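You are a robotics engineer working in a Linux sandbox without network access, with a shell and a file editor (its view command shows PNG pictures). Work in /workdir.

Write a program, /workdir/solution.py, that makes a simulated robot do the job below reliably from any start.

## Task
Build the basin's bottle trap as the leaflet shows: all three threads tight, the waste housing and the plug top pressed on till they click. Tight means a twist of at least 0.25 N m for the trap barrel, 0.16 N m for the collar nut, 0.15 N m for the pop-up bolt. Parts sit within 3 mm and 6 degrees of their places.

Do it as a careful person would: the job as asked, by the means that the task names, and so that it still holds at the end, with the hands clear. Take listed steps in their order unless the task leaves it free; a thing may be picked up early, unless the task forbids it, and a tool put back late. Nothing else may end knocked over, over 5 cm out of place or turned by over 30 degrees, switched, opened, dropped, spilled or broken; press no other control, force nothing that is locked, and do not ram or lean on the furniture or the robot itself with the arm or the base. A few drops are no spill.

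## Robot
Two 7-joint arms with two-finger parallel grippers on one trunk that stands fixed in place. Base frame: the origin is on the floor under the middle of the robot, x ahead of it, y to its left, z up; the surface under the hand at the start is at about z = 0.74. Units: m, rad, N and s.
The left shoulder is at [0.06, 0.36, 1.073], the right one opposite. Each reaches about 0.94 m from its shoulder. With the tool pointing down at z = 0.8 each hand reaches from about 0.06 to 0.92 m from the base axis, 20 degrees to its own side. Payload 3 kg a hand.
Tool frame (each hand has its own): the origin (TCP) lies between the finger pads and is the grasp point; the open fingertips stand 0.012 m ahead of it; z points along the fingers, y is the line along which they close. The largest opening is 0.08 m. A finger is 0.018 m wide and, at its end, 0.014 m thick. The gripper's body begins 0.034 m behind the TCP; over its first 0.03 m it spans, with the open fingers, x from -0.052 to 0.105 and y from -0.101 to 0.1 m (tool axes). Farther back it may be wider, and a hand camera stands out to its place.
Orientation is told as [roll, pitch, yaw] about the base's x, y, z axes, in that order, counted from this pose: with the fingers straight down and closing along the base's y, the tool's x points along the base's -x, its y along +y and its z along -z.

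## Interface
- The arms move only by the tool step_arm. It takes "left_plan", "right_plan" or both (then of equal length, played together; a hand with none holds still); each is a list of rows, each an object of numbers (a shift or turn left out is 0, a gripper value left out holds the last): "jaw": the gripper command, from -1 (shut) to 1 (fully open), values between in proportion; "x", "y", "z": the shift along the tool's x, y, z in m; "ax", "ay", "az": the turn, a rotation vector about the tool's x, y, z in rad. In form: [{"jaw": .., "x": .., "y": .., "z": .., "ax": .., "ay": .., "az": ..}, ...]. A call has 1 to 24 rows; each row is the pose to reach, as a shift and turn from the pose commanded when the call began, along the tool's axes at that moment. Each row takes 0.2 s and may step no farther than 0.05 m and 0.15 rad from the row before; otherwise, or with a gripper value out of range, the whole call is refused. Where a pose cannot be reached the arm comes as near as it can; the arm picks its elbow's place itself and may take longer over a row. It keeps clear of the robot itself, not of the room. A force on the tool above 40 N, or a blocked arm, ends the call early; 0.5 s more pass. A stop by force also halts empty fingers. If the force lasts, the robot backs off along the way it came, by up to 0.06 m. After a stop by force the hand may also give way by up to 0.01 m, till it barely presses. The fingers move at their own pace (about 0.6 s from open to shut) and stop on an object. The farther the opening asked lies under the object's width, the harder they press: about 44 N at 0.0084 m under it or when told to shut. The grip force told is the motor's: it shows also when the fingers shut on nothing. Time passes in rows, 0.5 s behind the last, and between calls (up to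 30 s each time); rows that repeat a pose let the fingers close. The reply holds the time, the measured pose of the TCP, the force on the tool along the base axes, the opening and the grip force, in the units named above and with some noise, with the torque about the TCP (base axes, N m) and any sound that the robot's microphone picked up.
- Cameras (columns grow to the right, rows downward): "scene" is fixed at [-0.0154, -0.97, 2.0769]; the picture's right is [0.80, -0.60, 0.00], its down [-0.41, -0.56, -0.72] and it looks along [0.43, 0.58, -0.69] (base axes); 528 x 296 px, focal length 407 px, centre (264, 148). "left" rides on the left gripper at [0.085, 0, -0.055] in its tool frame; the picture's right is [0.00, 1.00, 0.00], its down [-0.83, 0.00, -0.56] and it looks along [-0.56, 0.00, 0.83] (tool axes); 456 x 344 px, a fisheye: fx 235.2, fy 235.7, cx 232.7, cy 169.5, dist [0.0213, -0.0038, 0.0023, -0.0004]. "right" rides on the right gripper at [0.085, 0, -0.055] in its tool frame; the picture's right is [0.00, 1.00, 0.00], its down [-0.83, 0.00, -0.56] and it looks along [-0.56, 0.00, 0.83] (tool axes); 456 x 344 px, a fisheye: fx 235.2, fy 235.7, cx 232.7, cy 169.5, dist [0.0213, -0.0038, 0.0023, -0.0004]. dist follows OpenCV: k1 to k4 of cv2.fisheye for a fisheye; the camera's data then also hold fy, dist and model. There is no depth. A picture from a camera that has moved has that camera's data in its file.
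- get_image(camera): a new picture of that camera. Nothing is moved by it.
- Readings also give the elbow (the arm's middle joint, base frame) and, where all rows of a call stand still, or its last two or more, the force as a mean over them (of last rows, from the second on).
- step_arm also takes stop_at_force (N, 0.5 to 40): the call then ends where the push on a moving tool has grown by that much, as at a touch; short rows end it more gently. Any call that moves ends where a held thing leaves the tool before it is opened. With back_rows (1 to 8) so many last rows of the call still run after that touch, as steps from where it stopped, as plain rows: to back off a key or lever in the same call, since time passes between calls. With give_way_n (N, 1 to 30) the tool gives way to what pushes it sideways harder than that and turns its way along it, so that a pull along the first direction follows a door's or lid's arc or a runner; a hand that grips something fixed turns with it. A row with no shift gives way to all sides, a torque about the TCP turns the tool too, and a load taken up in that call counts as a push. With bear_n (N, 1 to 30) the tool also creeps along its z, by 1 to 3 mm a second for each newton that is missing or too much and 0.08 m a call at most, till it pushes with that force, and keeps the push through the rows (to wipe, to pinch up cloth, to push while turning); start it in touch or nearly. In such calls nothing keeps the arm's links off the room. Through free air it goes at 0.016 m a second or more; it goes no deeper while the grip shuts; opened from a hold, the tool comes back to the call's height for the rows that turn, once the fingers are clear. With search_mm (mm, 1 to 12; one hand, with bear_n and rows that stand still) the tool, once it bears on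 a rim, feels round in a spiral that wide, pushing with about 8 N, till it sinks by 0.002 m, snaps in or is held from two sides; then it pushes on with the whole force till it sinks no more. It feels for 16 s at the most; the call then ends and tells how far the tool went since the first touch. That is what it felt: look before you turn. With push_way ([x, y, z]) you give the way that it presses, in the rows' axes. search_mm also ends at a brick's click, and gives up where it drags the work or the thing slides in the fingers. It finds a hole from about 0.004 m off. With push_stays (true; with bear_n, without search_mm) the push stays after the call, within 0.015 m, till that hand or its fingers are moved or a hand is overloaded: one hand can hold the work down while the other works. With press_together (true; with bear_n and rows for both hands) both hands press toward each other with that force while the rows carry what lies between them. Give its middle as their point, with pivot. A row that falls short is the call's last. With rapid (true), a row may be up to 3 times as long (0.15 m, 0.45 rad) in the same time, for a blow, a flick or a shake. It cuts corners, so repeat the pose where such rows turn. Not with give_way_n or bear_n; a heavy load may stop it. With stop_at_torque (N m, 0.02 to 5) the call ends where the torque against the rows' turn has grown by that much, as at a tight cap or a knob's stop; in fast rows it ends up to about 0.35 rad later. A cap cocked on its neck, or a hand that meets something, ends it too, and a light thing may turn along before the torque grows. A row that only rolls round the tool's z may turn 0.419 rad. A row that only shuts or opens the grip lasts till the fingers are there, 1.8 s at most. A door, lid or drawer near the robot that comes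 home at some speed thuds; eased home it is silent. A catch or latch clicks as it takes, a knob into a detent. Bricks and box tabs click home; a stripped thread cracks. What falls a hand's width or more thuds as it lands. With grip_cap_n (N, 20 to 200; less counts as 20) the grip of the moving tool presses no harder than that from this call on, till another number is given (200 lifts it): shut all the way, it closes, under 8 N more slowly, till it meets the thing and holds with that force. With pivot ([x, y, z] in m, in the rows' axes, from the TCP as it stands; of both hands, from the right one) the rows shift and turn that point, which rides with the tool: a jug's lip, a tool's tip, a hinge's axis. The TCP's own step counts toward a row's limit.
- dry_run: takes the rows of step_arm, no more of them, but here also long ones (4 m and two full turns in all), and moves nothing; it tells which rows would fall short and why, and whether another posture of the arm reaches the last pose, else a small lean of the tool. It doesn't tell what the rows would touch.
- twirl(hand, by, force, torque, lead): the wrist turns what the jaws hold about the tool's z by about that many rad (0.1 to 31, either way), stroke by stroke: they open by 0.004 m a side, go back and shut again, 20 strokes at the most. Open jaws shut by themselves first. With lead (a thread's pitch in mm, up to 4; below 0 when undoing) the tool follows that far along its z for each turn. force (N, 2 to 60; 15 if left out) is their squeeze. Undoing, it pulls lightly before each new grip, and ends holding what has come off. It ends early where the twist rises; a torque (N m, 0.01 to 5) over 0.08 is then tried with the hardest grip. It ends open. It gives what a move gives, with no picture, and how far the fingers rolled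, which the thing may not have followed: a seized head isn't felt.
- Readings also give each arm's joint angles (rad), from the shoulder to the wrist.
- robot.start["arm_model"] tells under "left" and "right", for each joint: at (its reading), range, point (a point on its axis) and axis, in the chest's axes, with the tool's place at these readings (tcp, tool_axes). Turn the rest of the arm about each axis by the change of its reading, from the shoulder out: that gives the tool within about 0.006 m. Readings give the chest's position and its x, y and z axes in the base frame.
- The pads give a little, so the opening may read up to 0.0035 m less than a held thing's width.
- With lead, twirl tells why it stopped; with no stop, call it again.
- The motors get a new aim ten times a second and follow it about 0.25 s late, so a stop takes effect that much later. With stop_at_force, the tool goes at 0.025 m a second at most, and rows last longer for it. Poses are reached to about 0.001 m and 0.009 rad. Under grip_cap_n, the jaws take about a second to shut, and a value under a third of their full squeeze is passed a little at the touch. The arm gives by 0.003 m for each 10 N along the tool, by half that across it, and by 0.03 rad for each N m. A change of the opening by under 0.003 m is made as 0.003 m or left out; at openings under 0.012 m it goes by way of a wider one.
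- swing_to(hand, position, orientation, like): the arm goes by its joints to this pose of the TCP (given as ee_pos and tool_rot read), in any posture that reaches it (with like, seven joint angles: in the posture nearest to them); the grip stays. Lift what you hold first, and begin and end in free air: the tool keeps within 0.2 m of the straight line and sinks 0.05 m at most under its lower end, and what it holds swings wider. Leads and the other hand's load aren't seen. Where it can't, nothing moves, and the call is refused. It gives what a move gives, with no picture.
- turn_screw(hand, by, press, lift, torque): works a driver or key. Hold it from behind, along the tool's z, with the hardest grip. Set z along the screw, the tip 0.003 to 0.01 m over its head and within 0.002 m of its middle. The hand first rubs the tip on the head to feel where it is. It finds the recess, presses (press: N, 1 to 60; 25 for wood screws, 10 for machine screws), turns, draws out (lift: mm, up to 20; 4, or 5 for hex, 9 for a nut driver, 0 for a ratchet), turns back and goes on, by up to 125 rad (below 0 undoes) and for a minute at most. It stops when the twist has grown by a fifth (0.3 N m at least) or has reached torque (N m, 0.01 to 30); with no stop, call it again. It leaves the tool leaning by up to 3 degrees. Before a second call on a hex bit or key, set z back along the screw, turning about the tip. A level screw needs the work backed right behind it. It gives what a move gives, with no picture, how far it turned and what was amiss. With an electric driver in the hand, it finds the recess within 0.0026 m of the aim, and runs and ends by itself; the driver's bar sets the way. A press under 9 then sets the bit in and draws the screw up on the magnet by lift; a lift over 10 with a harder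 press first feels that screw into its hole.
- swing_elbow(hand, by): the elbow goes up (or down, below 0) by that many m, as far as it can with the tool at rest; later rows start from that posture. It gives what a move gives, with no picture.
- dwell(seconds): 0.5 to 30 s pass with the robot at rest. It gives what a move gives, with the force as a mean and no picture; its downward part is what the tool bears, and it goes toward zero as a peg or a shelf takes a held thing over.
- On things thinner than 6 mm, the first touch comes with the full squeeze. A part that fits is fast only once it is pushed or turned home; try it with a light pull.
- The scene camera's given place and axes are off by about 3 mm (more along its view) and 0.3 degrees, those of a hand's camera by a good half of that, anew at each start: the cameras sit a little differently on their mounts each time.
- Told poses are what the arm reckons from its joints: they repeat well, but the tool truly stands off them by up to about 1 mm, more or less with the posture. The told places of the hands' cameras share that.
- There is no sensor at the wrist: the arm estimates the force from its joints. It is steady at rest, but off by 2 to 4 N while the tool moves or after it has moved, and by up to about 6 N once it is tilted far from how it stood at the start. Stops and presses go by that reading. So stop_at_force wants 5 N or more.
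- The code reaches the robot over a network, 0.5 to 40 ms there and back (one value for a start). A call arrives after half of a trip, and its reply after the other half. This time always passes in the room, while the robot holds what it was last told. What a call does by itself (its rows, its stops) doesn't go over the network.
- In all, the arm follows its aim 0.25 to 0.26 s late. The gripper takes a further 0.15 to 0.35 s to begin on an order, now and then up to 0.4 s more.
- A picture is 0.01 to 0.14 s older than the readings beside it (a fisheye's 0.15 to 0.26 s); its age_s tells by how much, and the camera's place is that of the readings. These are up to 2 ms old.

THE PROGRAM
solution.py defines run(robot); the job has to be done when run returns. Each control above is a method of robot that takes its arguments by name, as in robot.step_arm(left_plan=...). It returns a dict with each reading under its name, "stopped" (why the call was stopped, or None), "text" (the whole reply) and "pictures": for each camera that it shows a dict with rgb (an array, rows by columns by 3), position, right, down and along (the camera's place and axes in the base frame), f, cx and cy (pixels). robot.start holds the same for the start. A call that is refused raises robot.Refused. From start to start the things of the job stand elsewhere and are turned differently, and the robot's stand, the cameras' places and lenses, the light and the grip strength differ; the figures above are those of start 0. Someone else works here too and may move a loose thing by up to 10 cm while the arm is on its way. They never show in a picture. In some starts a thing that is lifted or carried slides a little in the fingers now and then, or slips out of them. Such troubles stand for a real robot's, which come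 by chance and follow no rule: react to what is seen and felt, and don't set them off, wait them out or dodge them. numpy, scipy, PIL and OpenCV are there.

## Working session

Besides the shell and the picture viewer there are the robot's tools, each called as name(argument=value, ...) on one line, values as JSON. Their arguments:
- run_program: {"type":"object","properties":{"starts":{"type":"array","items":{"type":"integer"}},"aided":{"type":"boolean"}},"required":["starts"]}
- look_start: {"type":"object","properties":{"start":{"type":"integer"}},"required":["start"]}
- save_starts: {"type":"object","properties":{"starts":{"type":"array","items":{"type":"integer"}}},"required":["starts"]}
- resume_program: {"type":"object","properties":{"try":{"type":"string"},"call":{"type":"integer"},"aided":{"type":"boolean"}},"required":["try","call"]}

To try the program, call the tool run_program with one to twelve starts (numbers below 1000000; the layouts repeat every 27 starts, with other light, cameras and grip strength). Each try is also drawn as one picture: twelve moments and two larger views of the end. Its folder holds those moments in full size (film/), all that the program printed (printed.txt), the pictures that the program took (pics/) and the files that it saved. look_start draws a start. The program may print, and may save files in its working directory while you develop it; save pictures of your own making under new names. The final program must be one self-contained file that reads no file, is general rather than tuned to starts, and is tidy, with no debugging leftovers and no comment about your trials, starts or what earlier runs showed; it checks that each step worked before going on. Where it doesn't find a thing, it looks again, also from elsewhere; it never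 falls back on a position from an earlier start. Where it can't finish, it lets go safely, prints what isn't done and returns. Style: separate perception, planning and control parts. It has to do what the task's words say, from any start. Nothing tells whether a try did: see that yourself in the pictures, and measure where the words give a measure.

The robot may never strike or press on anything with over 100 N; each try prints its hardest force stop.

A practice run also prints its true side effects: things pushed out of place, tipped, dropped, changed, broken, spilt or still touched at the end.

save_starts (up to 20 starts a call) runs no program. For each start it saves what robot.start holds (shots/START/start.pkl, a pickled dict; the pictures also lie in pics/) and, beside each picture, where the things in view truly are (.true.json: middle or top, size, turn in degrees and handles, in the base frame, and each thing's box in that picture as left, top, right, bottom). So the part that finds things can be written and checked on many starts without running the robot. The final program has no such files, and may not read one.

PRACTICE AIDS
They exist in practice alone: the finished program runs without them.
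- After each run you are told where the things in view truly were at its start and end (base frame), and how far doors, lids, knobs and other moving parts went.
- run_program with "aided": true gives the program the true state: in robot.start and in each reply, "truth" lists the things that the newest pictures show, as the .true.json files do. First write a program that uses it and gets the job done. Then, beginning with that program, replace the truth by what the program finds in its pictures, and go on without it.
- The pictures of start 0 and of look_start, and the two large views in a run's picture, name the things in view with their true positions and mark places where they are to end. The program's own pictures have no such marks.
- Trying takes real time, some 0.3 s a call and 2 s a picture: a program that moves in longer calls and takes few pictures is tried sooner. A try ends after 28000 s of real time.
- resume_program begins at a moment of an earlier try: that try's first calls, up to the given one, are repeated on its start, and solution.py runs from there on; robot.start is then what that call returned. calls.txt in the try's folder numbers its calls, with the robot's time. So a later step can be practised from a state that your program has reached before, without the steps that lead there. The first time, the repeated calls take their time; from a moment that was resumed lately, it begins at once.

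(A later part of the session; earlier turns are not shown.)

```bash
cd /workdir && cat src/30_perception.py | sed -n '1,420p'
```

```text
# ======================================================================
# Perception
# ======================================================================

SURE, DOUBTFUL = 0.56, 0.36
# The trap's own rims bear out some parts even where they are missing; these need a higher score there.
SEEN_ON_TRAP = {"tube": 0.5, "washer": 0.42, "nut": 0.44, "housing": 0.45, "flange": 0.58, "plug": 0.48}
TINTED = ("green", "blue", "red", "brass")
# A dark picture is brightened till a tenth of it is lighter than this.
BRIGHT = 185
STILL = np.zeros((1, 3))
# How far a fit may shift and turn a thing: a loose one, one on its floor, one that rests level there,
# one on the trap, and one on the trap whose height is known.
FREE = (0.004, 0.004, 0.004, 0.15, 0.15, 0.15)
GROUNDED = (0.004, 0.004, 0.0002, 0.05, 0.05, 0.15)
FLAT = (0.004, 0.004, 0.0002, 0.002, 0.002, 0.15)
ON_TRAP = (0.002, 0.002, 0.002, 0.015, 0.015, 0.1)
AT_HEIGHT = (0.002, 0.002, 0.0003, 0.01, 0.01, 0.1)


class View:
    """A hand camera's picture with the camera's model and the hand's pose."""

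    BINS = 12

    def __init__(self, picture, hand, tool, opening, mounts):
        self.hand, self.tool, self.opening, self.mounts = hand, tool, opening, mounts
        u, _, v = np.linalg.svd(np.array([picture["right"], picture["down"], picture["along"]], float).T)
        self.told = Pose(picture["position"], u @ v)
        self.focal = np.array([picture["f"], picture.get("fy", picture["f"])])
        self.centre = np.array([picture["cx"], picture["cy"]])
        self.distortion = np.r_[picture["dist"][::-1], 1.0]
        image = cv2.GaussianBlur(np.asarray(picture["rgb"], np.float32), (0, 0), 0.6)
        self.size = image.shape[:2]
        self.open_to = self._sight_range()
        image *= max(BRIGHT / np.percentile(image[self.open_to > 1][::5].mean(axis=1), 90), 1)
        sample = image[self.open_to > 1][::5] + 10
        image /= np.median(sample / sample.mean(axis=1, keepdims=True), axis=0)
        red, green, blue = np.moveaxis(image, 2, 0)
        self.light = (red + green + blue) / 3
        self.warm, self.leafy = (red - blue) / (3 * self.light + 30), (green - (red + blue) / 2) / (3 * self.light + 30)
        self._kept = {}

    @property
    def camera(self):
        return self.told @ self.mounts[self.hand]

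    def seen_from(self, frame):
        """The same view in another frame."""
        view = copy.copy(self)
        view.told, view.tool = frame.inverse() @ self.told, frame.inverse() @ self.tool
        return view

    def project(self, points):
        p = self.camera.local(points)
        aside = np.sqrt(p[..., 0] ** 2 + p[..., 1] ** 2) + 1e-12
        angle = np.minimum(np.arctan2(aside, p[..., 2]), 1.6)
        scale = angle * np.polyval(self.distortion, angle * angle) / aside
        return p[..., :2] * scale[..., None] * self.focal + self.centre

    def slopes(self, points):
        """How the pixels move with the points: one 3 by 2 matrix a point."""
        return (self.project(points[:, None] + 1e-5 * np.eye(3)) - self.project(points)[:, None]) / 1e-5

    def _sight_range(self):
        """For each pixel, how far the view is free of the hand itself."""
        free = np.full(self.size, 9.0, np.float32)
        half = self.opening / 2
        blocks = [[(-0.01, 0.019, y, y + 0.021, -0.06, -0.035)] for y in np.arange(-0.105, 0.1, 0.021)]
        for side in (-1, 1):
            pad = (-0.009, 0.009, side * half, side * (half + 0.013), -0.007, 0.012)
            knuckle = (-0.008, 0.008, side * (half + 0.005), side * (half + 0.016), -0.012, -0.005)
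            root = (-0.008, 0.008, side * (half + 0.016), side * (half + 0.03), -0.04, -0.028)
            blocks += [[pad], [knuckle, root]]
        for boxes in blocks:
            corners = self.tool(np.array([(x, y, z) for b in boxes for x in b[:2] for y in b[2:4] for z in b[4:]]))
            hull = cv2.convexHull(np.rint(self.project(corners)).astype(np.int32))
            cv2.fillConvexPoly(free, hull, float(np.linalg.norm(corners - self.camera.t, axis=1).min()))
        v, u = np.indices(self.size)
        free[np.hypot((u - self.centre[0]) / self.focal[0], (v - self.centre[1]) / self.focal[1]) > 1.1] = 0
        free[[0, -1]], free[:, [0, -1]] = 0, 0
        return cv2.erode(free, np.ones((5, 5), np.uint8))

    def spots(self, points):
        """The flat index of each point's pixel, and whether the camera sees that far there."""
        pixels = (self.project(points) + 0.5).astype(np.int32)
        index = pixels[..., 1].clip(0, self.size[0] - 1) * self.size[1] + pixels[..., 0].clip(0, self.size[1] - 1)
        ray = points - self.camera.t
        return index, self.open_to.take(index) ** 2 > np.einsum("...i,...i", ray, ray)

    def shows(self, points):
        return self.spots(points)[1]

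    def _keep(self, key, make):
        if key not in self._kept:
            self._kept[key] = make()
        return self._kept[key]

    def features(self, tinted):
        """The picture's channels, weighted for a thing that stands out by its hue or by its brightness."""
        weights = (0.25, 150, 150) if tinted else (1, 60, 60)
        return self._keep(("features", tinted),
                          lambda: np.dstack([self.light, self.warm, self.leafy]) * np.float32(weights))

    def edge_maps(self, tinted):
        """How much each pixel's neighbourhood looks like an edge, for each direction of the edge's normal."""
        def make():
            gx, gy = (cv2.Sobel(self.features(tinted), cv2.CV_32F, *order) / 8 for order in ((1, 0), (0, 1)))
            xx, xy, yy = (gx * gx).sum(axis=2), (gx * gy).sum(axis=2), (gy * gy).sum(axis=2)
            strength, angle = np.sqrt(xx + yy), 0.5 * np.arctan2(2 * xy, xx - yy)
            v, u = np.indices(self.size, np.float32)
            sure = np.clip((strength - 1.5) / (8 if tinted else 5), 0, 1)
            for side in (-1, 1):
                sure *= strength >= cv2.remap(strength, u + side * np.cos(angle), v + side * np.sin(angle),
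                                              cv2.INTER_LINEAR)
            layers = [sure * np.maximum(np.cos(2 * angle - 2 * np.pi * k / self.BINS), 0) ** 3
                      for k in range(self.BINS)]
            maps = np.array([cv2.GaussianBlur(cv2.dilate(layer, np.ones((3, 3))), (0, 0), 0.8) for layer in layers])
            return (maps - 0.7 * np.roll(maps, self.BINS // 2, axis=0)).astype(np.float16)
        return self._keep(("edges", tinted), make)

    def colour_map(self, colour):
        """Which pixels may belong to a thing of this colour."""
        def make():
            warm, leafy = self.warm, self.leafy
            neutral = (np.abs(warm) < 0.09) & (np.abs(leafy) < 0.035)
            return {"green": leafy > 0.06, "blue": warm < -0.12, "red": (leafy < -0.05) & (warm > 0.06),
                    "brass": (warm > 0.13) & (leafy > 0.005), "wood": (warm > 0.08) & (np.abs(leafy) < 0.035),
                    "white": neutral & (self.light > 115), "black": self.light < 70, "neutral": neutral}[colour]
        return self._keep(colour, make)

    def find_edges(self, pixels, normals, reach, tinted):
        """The offset of the likeliest edge along each normal and how clear it is."""
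        offsets = np.arange(-reach - 1, reach + 1.01, 0.5)
        along = normals[:, ::-1] * (1, -1)
        profile = 0
        for aside in (-1, 0, 1):
            at = (pixels + aside * along)[:, None] + offsets[:, None] * normals[:, None]
            profile += cv2.remap(self.features(tinted), at.astype(np.float32), None, cv2.INTER_CUBIC) / 3
        slope = np.linalg.norm(profile[:, 2:] - profile[:, :-2], axis=2)
        low, mid, high = slope[:, :-2], slope[:, 1:-1], slope[:, 2:]
        offsets = offsets[2:-2]
        merit = ((mid >= low) & (mid > high)) * np.sqrt(mid) * np.exp(-0.7 * (offsets / reach) ** 2)
        n, best = np.arange(len(pixels)), merit.argmax(axis=1)
        low, mid, high = low[n, best], mid[n, best], high[n, best]
        fine = 0.25 * (high - low) / np.maximum(2 * mid - low - high, 1e-3)
        return offsets[best] + np.clip(fine, -0.5, 0.5), (merit[n, best] > 0) * np.clip((mid - 1.5) / 8, 0, 1)


class Contour:
    """The edges of a thing that a view should show."""

    def __init__(self, view, name, pose, others=(), spacing=3.0, clipped=True):
        shape, eye = SHAPES[name], view.camera.t
        distance = np.linalg.norm(pose(shape.middle) - eye)
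        stride = max(1, int(round(spacing * distance / view.focal[0] / Lathe.STEP)))
        points, tangents, weights = shape.edges(pose.local(eye), stride)
        points, tangents = pose(points), tangents @ pose.R.T
        seen = view.shows(points) if clipped else np.ones(len(points), bool)
        for other, place in others:
            if other != name:
                seen &= ~SHAPES[other].hides(place.local(points), place.local(eye))
        self.points, self.tinted = points[seen], shape.colour in TINTED
        self.pixels, self.slopes = view.project(self.points), view.slopes(self.points)
        along = np.einsum("ni,nij->nj", tangents[seen], self.slopes)
        self.weights = weights[seen] * np.minimum(np.linalg.norm(along, axis=1) * distance / view.focal[0], 1)
        self.normals = unit(along[:, ::-1] * (1, -1))
        angles = np.arctan2(self.normals[:, 1], self.normals[:, 0])
        self.layers = np.rint(angles / np.pi * View.BINS).astype(int) % View.BINS * view.open_to.size


def fit(things, views, spreads, others=(), reaches=(4, 3, 2, 1.5, 1.5), calibrate=False):
    """Moves the things' poses, and with calibrate the cameras' mounts, till their edges meet the pictures'.

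    spreads holds, for each thing, how far its shift and turn may lie off the first guess, by base axes.
    Returns the new poses and, for each thing, the share of its edges that were found.
    """
    names, poses, mounts = list(things), dict(things), views[0].mounts
    size, first_mount = 6 * (len(names) + len(HANDS)), 6 * len(names)
    mount_spread = [0.002, 0.002, 0.003, 0.003, 0.003, 0.003] if calibrate else [1e-9] * 6
    stiffness = np.r_[np.concatenate([spreads[n] for n in names]), np.tile(mount_spread, len(HANDS))] ** -2.0
    drift = np.zeros(size)
    if calibrate:
        drift[first_mount:] = np.concatenate([np.r_[mounts[h].t, turn_of(mounts[h].R)] for h in HANDS])
    for reach in reaches:
        blocks = []
        for k, name in enumerate(names):
            middle = poses[name](SHAPES[name].middle)
            for view in views:
                contour = Contour(view, name, poses[name], [*poses.items(), *others])
                if len(contour.points) < 6:
                    continue
                offset, clear = view.find_edges(contour.pixels, contour.normals, reach, name == "bolt")
                push = np.einsum("nij,nj->ni", contour.slopes, contour.normals)
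                row, camera, m = np.zeros((len(push), size)), view.camera, first_mount + 6 * HANDS.index(view.hand)
                row[:, 6 * k:6 * k + 6] = np.c_[push, np.cross(contour.points - middle, push)]
                row[:, m:m + 6] = -np.c_[push @ camera.R, np.cross(contour.points - camera.t, push) @ camera.R]
                blocks.append((row, offset, contour.weights * clear, contour.weights, np.full(len(push), k)))
        if not blocks:
            return poses, dict.fromkeys(names, 0.0)
        rows, offsets, weights, wanted, owners = (np.concatenate(column) for column in zip(*blocks))
        step = np.zeros(size)
        for width in (reach, reach / 2, reach / 3, reach / 3):
            trust = weights / (1 + ((offsets - rows @ step) / width) ** 2) ** 2
            step = np.linalg.solve((rows.T * trust) @ rows + np.diag(stiffness),
                                   rows.T @ (trust * offsets) - stiffness * drift)
        drift += step
        for name, change in zip(names, step.reshape(-1, 6)):
            poses[name] = poses[name].turned(change[3:], poses[name](SHAPES[name].middle)).shifted(change[:3])
        if calibrate:
            for hand, change in zip(HANDS, step[first_mount:].reshape(-1, 6)):
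                mounts[hand] = mounts[hand] @ Pose(change[:3], turn(change[3:]))
    met = np.minimum(2 * weights, wanted) * np.exp(-0.5 * ((offsets - rows @ step) / 0.7) ** 2)
    return poses, {n: met[owners == k].sum() / (wanted[owners == k].sum() + 3) for k, n in enumerate(names)}


def colour_share(name, pose, views, shifts=STILL, others=()):
    """For each shift of the pose, the share of the thing's skin in view that has its colour."""
    shape, matching, in_view = SHAPES[name], 0, 1
    for view in views:
        eye = view.camera.t
        points = shape.skin[(unit(pose.local(eye) - shape.skin) * shape.normals).sum(axis=1) > 0.4]
        points = pose(points[np.linspace(0, len(points) - 1, 48 if others else 24).astype(int)])
        for thing, place in ((name, pose), *others):
            points = points[~SHAPES[thing].hides(place.local(points), place.local(eye))]
        index, seen = view.spots(points + shifts[:, None])
        matching += (seen & view.colour_map(shape.colour).take(index)).sum(axis=1)
        in_view += seen.sum(axis=1)
    return matching / in_view


def edge_score(name, pose, views, shifts=STILL, turns=STILL, others=(), spacing=3.0):
    """How well the pictures' edges bear out the pose, for each small turn (rows) and each shift (columns)."""
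    middle, turns = pose(SHAPES[name].middle), Rotation.from_rotvec(turns).as_matrix()
    found, sought, whole = 0, 0, 1e-9
    for view in views:
        contour = Contour(view, name, pose, others, spacing, clipped=False)
        turned = np.einsum("kij,nj->kni", turns, contour.points - middle) + middle
        index, seen = view.spots(turned[:, None] + shifts[:, None])
        found += (seen * view.edge_maps(contour.tinted).take(index + contour.layers)) @ contour.weights
        sought, whole = sought + seen @ contour.weights, max(whole, contour.weights.sum())
    return found / (sought + 0.15 * whole)


def colour_factor(share):
    return np.clip(share / 0.4 - 0.4, 0, 1)


def lattice(steps, counts):
    """Vectors that are sums of whole multiples of the steps, up to the counts either way."""
    multiples = np.stack(np.meshgrid(*[np.arange(-n, n + 1) for n in counts]), axis=-1)
    return multiples.reshape(-1, len(counts)) @ np.array(steps)


def sharpen(name, pose, views, others, shift, twist):
    """Tries poses round a guess, twice and finer the second time; shift and twist are the first steps."""
    for scale, spacing in ((1.0, 7.0), (0.4, 5.0)):
        turns = lattice(pose.R.T * twist * scale, (2, 2, 0) if SHAPES[name].round else (2, 1, 1))
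        shifts = lattice(np.eye(3) * shift * scale, (3, 3, 2) if scale == 1 else (2, 2, 2))
        score = edge_score(name, pose, views, shifts, turns, others, spacing)
        score *= 1 - 0.01 * np.linalg.norm(turns, axis=1)[:, None] / twist
        k, m = np.unravel_index(score.argmax(), score.shape)
        pose = pose.turned(turns[k], pose(SHAPES[name].middle)).shifted(shifts[m])
    return pose


def likeliest(name, poses, shifts, views, others=()):
    """Of all these poses with all these shifts, the one that the edges bear out best: unshifted and shifted."""
    scores = np.array([edge_score(name, pose, views, shifts, others=others)[0] for pose in poses])
    k, m = np.unravel_index(scores.argmax(), scores.shape)
    return poses[k], poses[k].shifted(shifts[m])


def settle(name, guess, views, others, spread=FREE, known=False):
    """Fits one thing from a guess. Returns how well the pictures bear the result out, and the pose.

    The colour counts less for a thing that is known to be there, since the hand may shade it.
    """
    poses, met = fit({name: guess}, views, {name: spread}, others, (3, 2.5, 2, 1.5, 1.5))
    pose = poses[name]
    edges = max(edge_score(name, pose, views, others=others)[0, 0], 0)
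    colour = max(colour_factor(colour_share(name, pose, views)[0]), 0.7 * known)
    if SHAPES[name].round:
        pose = Pose(pose.t, axes_from(pose.axis, guess.R[:, 0]))
    return float(np.sqrt(met[name] * edges * colour)), pose


def refit(name, guess, views, world):
    """Fits a loose part near where it was last seen, and sets it on its floor if the pictures allow that."""
    shape, others = SHAPES[name], world.others(name)
    starts = (guess, sharpen(name, guess, views, others, 0.002, 0.06))
    score, pose = max((settle(name, start, views, others, known=True) for start in starts), key=itemgetter(0))
    middle, level = pose(shape.middle), nearest_rest(name, pose)
    sight = sum(unit(middle - view.camera.t) for view in views)
    choices = [(level, FLAT)] * int(pose.gap(Pose(R=level))[1] < 0.2) + [(pose.R, GROUNDED)]
    for R, spread in choices:
        rest = Pose(middle - R @ shape.middle, R)
        lift = world.depth_in_floor(name, rest)
        if -0.006 < lift < 0.012:
            found = settle(name, rest.shifted(lift * sight / min(sight[2], -0.5)), views, others, spread, known=True)
            skin = found[1](shape.skin)
            if (found[0] > np.interp(lift, (0.001, 0.0025, 0.007), (0.9, 0.75, 0.6)) * score
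                    and (world.floor(skin, -0.004) - skin[:, 2]).max() < 0.0035):
                return found
    return score, pose


def either_way(name, pose, views, world):
    """The fit of a pose or that of its reverse, whichever explains more of the pictures' edges.

    The reverse lies end for end; the barrel's has the outlet on the other side. A fit in mid-air counts less.
    """
    def merit(found):
        score = found[0] * (0.8 if world.depth_in_floor(name, found[1]) < -0.005 else 1)
        return score * sum(Contour(view, name, found[1]).weights.sum() for view in views) ** 0.3

    if name == "barrel":
        reverse = Pose(pose.t, nearest_rest(name, pose.turned(np.pi * pose.axis, pose.t)))
    else:
        reverse = end_for_end(name, pose)
    return max((refit(name, way, views, world) for way in (pose, reverse)), key=merit)


def fit_held(name, guess, views):
    """Fits a held part near the guess. The first view is the holding hand's; poses are in that tool's frame."""
    views, across = [view.seen_from(views[0].tool) for view in views], 0.001 if name in RINGS else 0.0004
    score, pose = settle(name, guess, views, (), (0.0007, across, 0.0007, 10 * across, 0.03, 0.008), known=True)
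    return score, guess.toward(pose, 0.5)


def fit_slid(name, guess, views):
    """Fits a held part that may have slid and swung between the pads; views and poses are as in fit_held.

    A ring that is held by its wall may have tipped any way.
    """
    views = [view.seen_from(views[0].tool) for view in views]
    if name in RINGS:
        swung = [guess.turned(swing, 0.01 * Z) for swing in lattice([0.1 * X, 0.1 * Y], (7, 6))]
        shifts, spread = lattice(0.001 * np.eye(3), (2, 1, 3)), (0.001, 0.001, 0.001, 0.04, 0.04, 0.008)
    else:
        swung = [guess.turned(angle * Y, PAD_CENTRE * Z) for angle in np.arange(-0.7, 0.71, 0.05)]
        shifts = lattice([0.001 * X, 0.001 * Z], (16, 11)) + 0.008 * Z
        shifts, spread = shifts[np.linalg.norm(shifts, axis=1) < 0.019], (0.002, 0.0004, 0.002, 0.004, 0.05, 0.008)
    return settle(name, likeliest(name, swung, shifts, views)[1], views, (), spread, known=True)


def askew_poses(name, seat):
    """Yields, for each way in which a part may rest askew on the trap, its poses toward all sides.

    A ring hangs with its low side against its taker; the bolt leans on the flange's rim with its foot in the bowl.
    """
    if name in RINGS:
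        radius = SHAPES[name].radius
        ways = [(-0.006, tilt, radius * (1 - np.cos(tilt))) for tilt in (0.01 / radius, 0.75)]
    else:
        ways = [(0.0, 0.85, -0.015)] * (name == "bolt")
    for rise, tilt, slide in ways:
        level = seat.at_height(BOARD_Z + STEPS[name].entry + rise)
        yield [level.turned(tilt * heading(spin), level.t).shifted(slide * heading(spin - np.pi / 2)) for spin in SPINS]


def fit_on_trap(name, views, world):
    """Fits a part that should sit on the trap's axis, at any height that it may have there and turned any way."""
    step, others, seat = STEPS[name], world.others(name), world.place_for(name, STEPS[name].seat)
    last, name = world.things.get(name, seat), "stem" if name == "sieve" else name

    def fitted(start, spread):
        score, pose = settle(name, start, views, others, spread, known=True)
        return score * (colour_share(name, pose, views, others=others)[0] > 0.35), pose

    shifts = lattice([0.001 * X, 0.001 * Y, Z], (2, 2, 0))
    shifts = np.concatenate([shifts + z * Z for z in np.arange(0, step.entry - step.seat + 0.003, 0.0015)])
    guesses = [seat] if SHAPES[name].round else spun(seat, np.arange(0, 2 * np.pi, 0.07))
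    starts = likeliest(name, guesses, shifts, views, others)
    straight = max((fitted(start, ON_TRAP) for start in starts), key=itemgetter(0))
    if straight[0] >= SURE:
        return straight
    starts = [starts[1], starts[1].at_height(BOARD_Z + step.entry)] + [last] * (last.tilt > 0.1)
    shifts = lattice(0.0015 * np.eye(3), (2, 2, 2))
    starts += [likeliest(name, poses, shifts, views, others)[1] for poses in askew_poses(name, seat)]
    askew = max((fitted(sharpen(name, start, views, others, 0.003, 0.16), FREE) for start in starts), key=itemgetter(0))
    return askew if askew[0] > 1.25 * straight[0] else straight


def fit_lean(views, world):
    """The turn about its foot by which the trap, believed to stand upright, leans in the holder."""
    leans = lattice([0.015 * X, 0.015 * Y], (10, 10))
    scores = [sum(edge_score(name, world.things[name].turned(lean, world.board.t), views)[0, 0]
                  for name in world.built if name in ("barrel", "nut", "housing")) for lean in leans]
    return leans[np.argmax(scores)]


def thread_ripple(pose, view):
    """How strongly the picture ripples with the pitch of the bolt's thread at the bolt's foot."""
    heights = np.arange(0.002, 0.0105, 0.0001)
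    bearings = azimuth(pose.local(view.camera.t)) + np.linspace(-0.9, 0.9, 13)
    points = pose(np.array([[0.004 * heading(b) + z * Z for z in heights] for b in bearings]))
    seen = view.shows(points) & ~SHAPES["bolt"].hides(pose.local(points).reshape(-1, 3),
                                                      pose.local(view.camera.t)).reshape(points.shape[:2])
    if seen.mean() < 0.5:
        return np.nan
    light = np.log(cv2.remap(view.light, view.project(points).astype(np.float32), None, cv2.INTER_CUBIC).clip(0) + 20)
    light -= cv2.blur(light, (int(round(THREADS["bolt"].pitch / 0.0001)) | 1, 1))
    weights = seen * np.hanning(len(heights))
    waves = np.exp(2j * np.pi * np.outer(heights, np.linspace(0.92, 1.08, 5)) / THREADS["bolt"].pitch)
    lines = (light * weights) @ waves / weights.sum()
    return 100 * max(np.abs(np.exp(1j * lag * bearings) @ lines).max() for lag in np.arange(-3, 3.1, 0.5))


def best_views(views, point, count):
    """The nearest of the views that have the point in their picture."""
    near = [v for v in views if between(unit(point - v.camera.t), v.camera.axis) < 1.0]
    return sorted(near, key=lambda v: np.linalg.norm(point - v.camera.t) + 0.1 * (not v.shows(point)))[:count]


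def resting_poses(name, tilt):
    """The thing's poses on a floor at height 0 with its middle over the origin, for a tilt in degrees."""
    shape, level = SHAPES[name], tilt in (0, 180)
```

```bash
cd /workdir && cat devtail.py && grep -n "^def \|^class \|    def " src/40_planning.py src/10_geometry.py && sed -n '/^def grasps_of/,/^class /p;' src/40_planning.py | head -120
```

```text
# ---- dev ----
import pickle, traceback, functools
_S=dict(n=0,saved=[],depth=0,rig=None,truth={},t0=time.time()); _F=open('log.txt','w')
_TN={'hair sieve':'sieve','base seal':'seal','dip tube':'tube','tube washer':'washer','waste gasket':'gasket','strainer flange':'flange','trap barrel':'barrel','collar nut':'nut','waste housing':'housing','pop-up bolt':'bolt','plug top':'plug','trap base':'base'}
def _f(x):
    if isinstance(x,Pose): return f'<{x.t[0]*1000:.1f} {x.t[1]*1000:.1f} {x.t[2]*1000:.1f} t{np.degrees(x.tilt):.1f} x{np.degrees(azimuth(x.R[:,0])):.0f}>'
    if isinstance(x,(float,np.floating)): return f'{x:.4g}'
    if isinstance(x,np.ndarray): return str(np.round(x,4).tolist())
    if isinstance(x,Carry): return f'Carry({x.cost:.1f} {x.hand} {_f(x.grasp)})'
    if isinstance(x,Grasp): return f'G{_f(x.tool)}w{x.width}'
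    if isinstance(x,(tuple,list)): return '('+' '.join(map(_f,x))+')' if len(x)<7 else f'[{len(x)}]'
    if isinstance(x,View): return f'v{x.k}'
    if isinstance(x,(str,int,bool,np.bool_)) or x is None: return str(x)
    return '.'
def _log(*a):
    r=_S['rig']; _F.write(f"{_S['n']:4d} {r.readings['time_s'] if r else 0:6.0f} "+' '*_S['depth']+' '.join(map(_f,a))+'\n'); _F.flush()
_print=print
def print(*a): _log('PRINT',*a); _print(f"[{_S['n']}]",*[str(x)[:170] for x in a])
def _tr(n):
    t=_S['truth'].get(n)
    return f"TRUTH {t['centre']} t{t['tilt']} y{t['yaw']}" if t else ''
def _trace(owner,name,after=None,enter=True):
    f=owner[name] if isinstance(owner,dict) else getattr(owner,name)
    def g(*a,**k):
        args=a if isinstance(owner,dict) else a[1:]
        if enter: _log(name,*args)
        _S['depth']+=1; t=time.process_time()
        try: r=f(*a,**k)
        finally: _S['depth']-=1
        t=time.process_time()-t
        if not enter: _log(name,*args,'->',r,after(a,r) if after else '',f'cpu{t:.0f}' if t>2 else '')
        return r
    owner.__setitem__(name,g) if isinstance(owner,dict) else setattr(owner,name,g)
_call=Rig.call
def _c(self,control,**k):
    _S['n']+=1; _S['rig']=self; r=_call(self,control,**k)
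    if r.get('stopped') and 'as was asked' not in r['stopped']: _log('STOPPED',r['stopped'])
    for l in r['text'].split('\n'):
        if 'heard' in l or 'fall short' in l: _log('TEXT',l[:220])
    return r
Rig.call=_c
_look=Rig.look
def _l(self,hand):
    v=_look(self,hand); v.k=len(_S['saved']); R=self.readings
    _S['truth']={_TN[t['name']]:t for t in R.get('truth') or [] if t['name'] in _TN}
    _S['saved'].append(dict(name=str(_S['n']),cam=hand,pic=R['pictures'][hand],truth=R.get('truth'),read={k:x for k,x in R.items() if k.startswith(hand)},
        things={k:(p.t,p.R) for k,p in _S['job'].world.things.items()},built=list(_S['job'].world.built),mounts={h:(m.t,m.R) for h,m in self.mounts.items()}))
    return v
Rig.look=_l
def _mid(a,r):
    if r[1] is None: return ''
    off=SHAPES[a[0]].middle+(0.0175*X if a[0]=='barrel' else 0); return f'mid{_f(r[1](off))} '+_tr(a[0])
def _held(a,r):
    off=SHAPES[a[0]].middle+(0.0175*X if a[0]=='barrel' else 0); d=a[1].gap(r[1]); return f'd{_f(r[1].t-a[1].t)} a{d[1]:.3f} mid{_f((a[2][0].tool@r[1])(off))} '+_tr(a[0])
G=globals()
for n in('refit','fit_on_trap','search'): _trace(G,n,_mid,False)
_trace(G,'fit_held',_held,False); _trace(G,'fit_slid',_held,False); _trace(G,'thread_ripple',None,False)
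_trace(Rig,'feel',lambda a,r:f'at{_f(a[0].pose(a[1]))} F{_f(a[0].force(a[1]))}',False)
_trace(Rig,'grip',lambda a,r:f"w{a[0].width(a[1])} f{a[0].readings[a[1]+'_finger_force']}",False)
_trace(Rig,'push',lambda a,r:f'z{a[0].pose(a[1]).t[2]:.4f} F{_f(a[0].force(a[1]))}',False)
_trace(Rig,'strains',None,False); _trace(Hands,'sink',None,False); _trace(G,'fit_lean',None,False); _trace(Rig,'swing')
for n in('to_trap','to_free_spot','outlet_turn'): _trace(Planner,n,None,False)
for n in('travel','_leave','take','let_go','lower','press','wind','twist','pass_over','hook_over','hold_as'): _trace(Hands,n)
for n in('survey','relocate','find','inspect','look_at'): _trace(Scout,n)
for n in('recover','move_aside','set_down','put_on','press_on','turn_part','tighten','hold_trap','release_trap','turn_over','straighten','check_last_step'): _trace(Job,n)
_trace(Scout,'sees_taker_risen',None,False)
_srisen=Scout.sees_taker_risen
def _sr(self,*a):
    s0=G['settle']
    def s1(*b,**k):
        r=s0(*b,**k); _log('settle',b[0],b[1],len(b[2]),'->',r[0],_tr(b[0])); return r
    G['settle']=s1
    try: return _srisen(self,*a)
    finally: G['settle']=s0
Scout.sees_taker_risen=_sr
_trace(Scout,'aim_at',lambda a,r:_f(a[0].world.things[a[1]])+_tr(a[1]),False)
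_install=Job.install
def _i(self,name):
    _log('=====',name,f"real{time.time()-_S['t0']:.0f} cpu{time.process_time():.0f}"); _dump(self); return _install(self,name)
_tighten=Job.tighten
def _t(self,name): _dump(self); return _tighten(self,name)
Job.tighten=_t
def _dump(self):
    w=self.world; P=lambda p:(p.t,p.R)
    pickle.dump(dict(things={k:P(p) for k,p in w.things.items()},board=P(w.board),built=w.built,mounts={h:P(m) for h,m in self.rig.mounts.items()},done=self.done,fastened=self.fastened,at_work=self.hands.at_work,inspected=set(self.scout.close_views),start=_S['start'],n=_S['n'],readings={k:x for k,x in self.rig.readings.items() if k not in('pictures','truth')}),open(f"state{_S['n']}.pkl",'wb'))
Job.install=_i
def run(robot):
    st=pickle.load(open(RESUME,'rb')) if RESUME else None
    if st:
        for k,x in {**st['readings'],**st['start']}.items(): robot.start.setdefault(k,x)
    _S['start']={k:robot.start[k] for k in('arm_model','chest position','chest axes')}
    job=_S['job']=Job(robot); _S['rig']=job.rig
    try:
        try:
            if st:
                w=job.world; w.board=Pose(*st['board']); w.things.update({k:Pose(*p) for k,p in st['things'].items()}); w.built+=st['built']; job.done+=st['done']; job.fastened|=st.get('fastened',set())
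                job.rig.mounts.update({h:Pose(*p) for h,p in st['mounts'].items()}); job.hands.at_work.update(st['at_work']); job.scout.close_views.update({k:[] for k in st['inspected']}); _S['n']=st['n']
                if 'EXTRA' in G: EXTRA(job)
                for name in STEPS:
                    if name not in job.done: job.attempt(lambda:job.build_up_to(name),f'fitting the {name}')
            else: job.build()
        except Setback as s: print(f'Stopping: {s}')
        job.finish()
    except Exception: _print(traceback.format_exc()[-900:]); _log(traceback.format_exc())
    finally: pickle.dump(_S['saved'],open('saved.pkl','wb'))
src/40_planning.py:27:def box_skin(boxes, spacing):
src/40_planning.py:41:def hand_probes(opening, load=None):
src/40_planning.py:50:def hand_distance(points, tool, opening):
src/40_planning.py:61:def pointing(spin, pitch=0.0):
src/40_planning.py:66:def lean_and_spin(R):
src/40_planning.py:72:def blend(a, b, share, laps=0):
src/40_planning.py:79:def leg_between(a, b, laps=0):
src/40_planning.py:86:def within_reach(tool, shoulder):
src/40_planning.py:92:def detours(start, goal, shoulder):
src/40_planning.py:111:class Kinematics:
src/40_planning.py:114:    def __init__(self, model, chest):
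src/40_planning.py:121:    def chain(self, joints):
src/40_planning.py:131:    def solve(self, tools):
src/40_planning.py:153:def grasp_at(centre, spin, pitch, width, gap, short=0.0, cost=0.0):
src/40_planning.py:159:def top_grasp(name, spin, pitch, gap=0.006, short=0.0):
src/40_planning.py:167:def upright_grasps(name, pitches, shorts=(0.0,)):
src/40_planning.py:180:def placing_grasps(name):
src/40_planning.py:190:def shifting_grasps(name, pose):
src/40_planning.py:223:def hanging_grasps(name, pose):
src/40_planning.py:235:def inverted_grasps(name):
src/40_planning.py:245:def counter_grasps(name):
src/40_planning.py:253:def longest_run(flags):
src/40_planning.py:263:class Planner:
src/40_planning.py:266:    def __init__(self, start):
src/40_planning.py:271:    def setbacks(self, hand, way):
src/40_planning.py:277:    def room(world, points, radii, near=(), other_hand=None):
src/40_planning.py:294:    def easel_depth(world, points, radii):
src/40_planning.py:302:    def hand_room(self, world, tools, opening, near=(), other_hand=None, load=None):
src/40_planning.py:311:    def arm_costs(self, world, hand, tools):
src/40_planning.py:321:    def costs(self, world, hand, ways, opening, near=(), other_hand=None, slack=0.0):
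src/40_planning.py:339:    def pick_costs(self, world, hand, name, grasps):
src/40_planning.py:355:    def put_costs(self, world, hand, name, grasp, targets, slack=0.0):
src/40_planning.py:362:    def carry(self, world, name, grasps, targets):
src/40_planning.py:380:    def free_spots(self, world, name, count=4):
src/40_planning.py:402:    def resting_targets(self, world, name, R):
src/40_planning.py:416:    def spots_for(self, world, hand, name, grasp, rested, planned):
src/40_planning.py:426:    def handover(self, world, giver, name, given):
src/40_planning.py:440:    def to_trap(self, world, name):
src/40_planning.py:446:    def to_free_spot(self, world, name):
src/40_planning.py:460:    def will_be_blocked(self, world, name):
src/40_planning.py:469:    def sweep(self, world, hand, name, other_hand=None, hover=HOVER):
src/40_planning.py:487:    def side_grasps(self, world, name):
src/40_planning.py:505:    def counter(self, world, name):
src/40_planning.py:519:    def outlet_turn(self, world, name):
src/40_planning.py:533:    def press_poses(self, world, name, tried=()):
src/40_planning.py:541:        def aim(tool):
src/40_planning.py:553:    def viewpoints(self, world, point, distance, other_hand=None, pitches=(0, -18, 18, 34), bearings=(0.0,)):
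src/40_planning.py:572:    def way_up(self, world, start, opening, load, other_hand):
src/40_planning.py:574:        def room(corners):
src/40_planning.py:585:    def routes(self, world, hand, start, goal, opening, load=None, near=(), other_hand=None):
src/40_planning.py:619:def other(hand):
src/40_planning.py:623:def release_opening(grasp):
src/40_planning.py:627:def stop_height(name, held):
src/10_geometry.py:33:def unit(v):
src/10_geometry.py:37:def heading(angle):
src/10_geometry.py:41:def azimuth(v):
src/10_geometry.py:45:def wrap(angle):
src/10_geometry.py:49:def between(a, b):
src/10_geometry.py:54:def turn(vector):
src/10_geometry.py:59:def turn_of(matrix):
src/10_geometry.py:64:def axes_from(z, x_hint):
src/10_geometry.py:71:class Pose:
src/10_geometry.py:74:    def __init__(self, t=(0, 0, 0), R=np.eye(3)):
src/10_geometry.py:77:    def __call__(self, points):
src/10_geometry.py:80:    def __matmul__(self, other):
src/10_geometry.py:83:    def local(self, points):
src/10_geometry.py:86:    def inverse(self):
src/10_geometry.py:89:    def shifted(self, shift):
src/10_geometry.py:92:    def backed(self, distance):
src/10_geometry.py:96:    def at_height(self, z):
src/10_geometry.py:99:    def turned(self, vector, about):
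src/10_geometry.py:103:    def gap(self, other):
src/10_geometry.py:107:    def toward(self, other, share):
src/10_geometry.py:111:    def axis(self):
src/10_geometry.py:115:    def tilt(self):
src/10_geometry.py:119:def spun(pose, spins=SPINS):
src/10_geometry.py:124:class Lathe:
src/10_geometry.py:133:    def __init__(self, outline, frame=Pose()):
src/10_geometry.py:148:    def _distance_field(self):
src/10_geometry.py:161:    def distance(self, points):
src/10_geometry.py:172:    def edges(self, eye, stride):
src/10_geometry.py:193:    def skin(self, spacing):
src/10_geometry.py:206:class Shape:
src/10_geometry.py:209:    def __init__(self, colour, *lathes):
src/10_geometry.py:219:    def distance(self, points):
src/10_geometry.py:222:    def hides(self, points, eye):
src/10_geometry.py:234:    def edges(self, eye, stride):
src/10_geometry.py:241:class Slab:
src/10_geometry.py:246:    def edges(self, eye, stride):
src/10_geometry.py:256:    def hides(self, points, eye):
```

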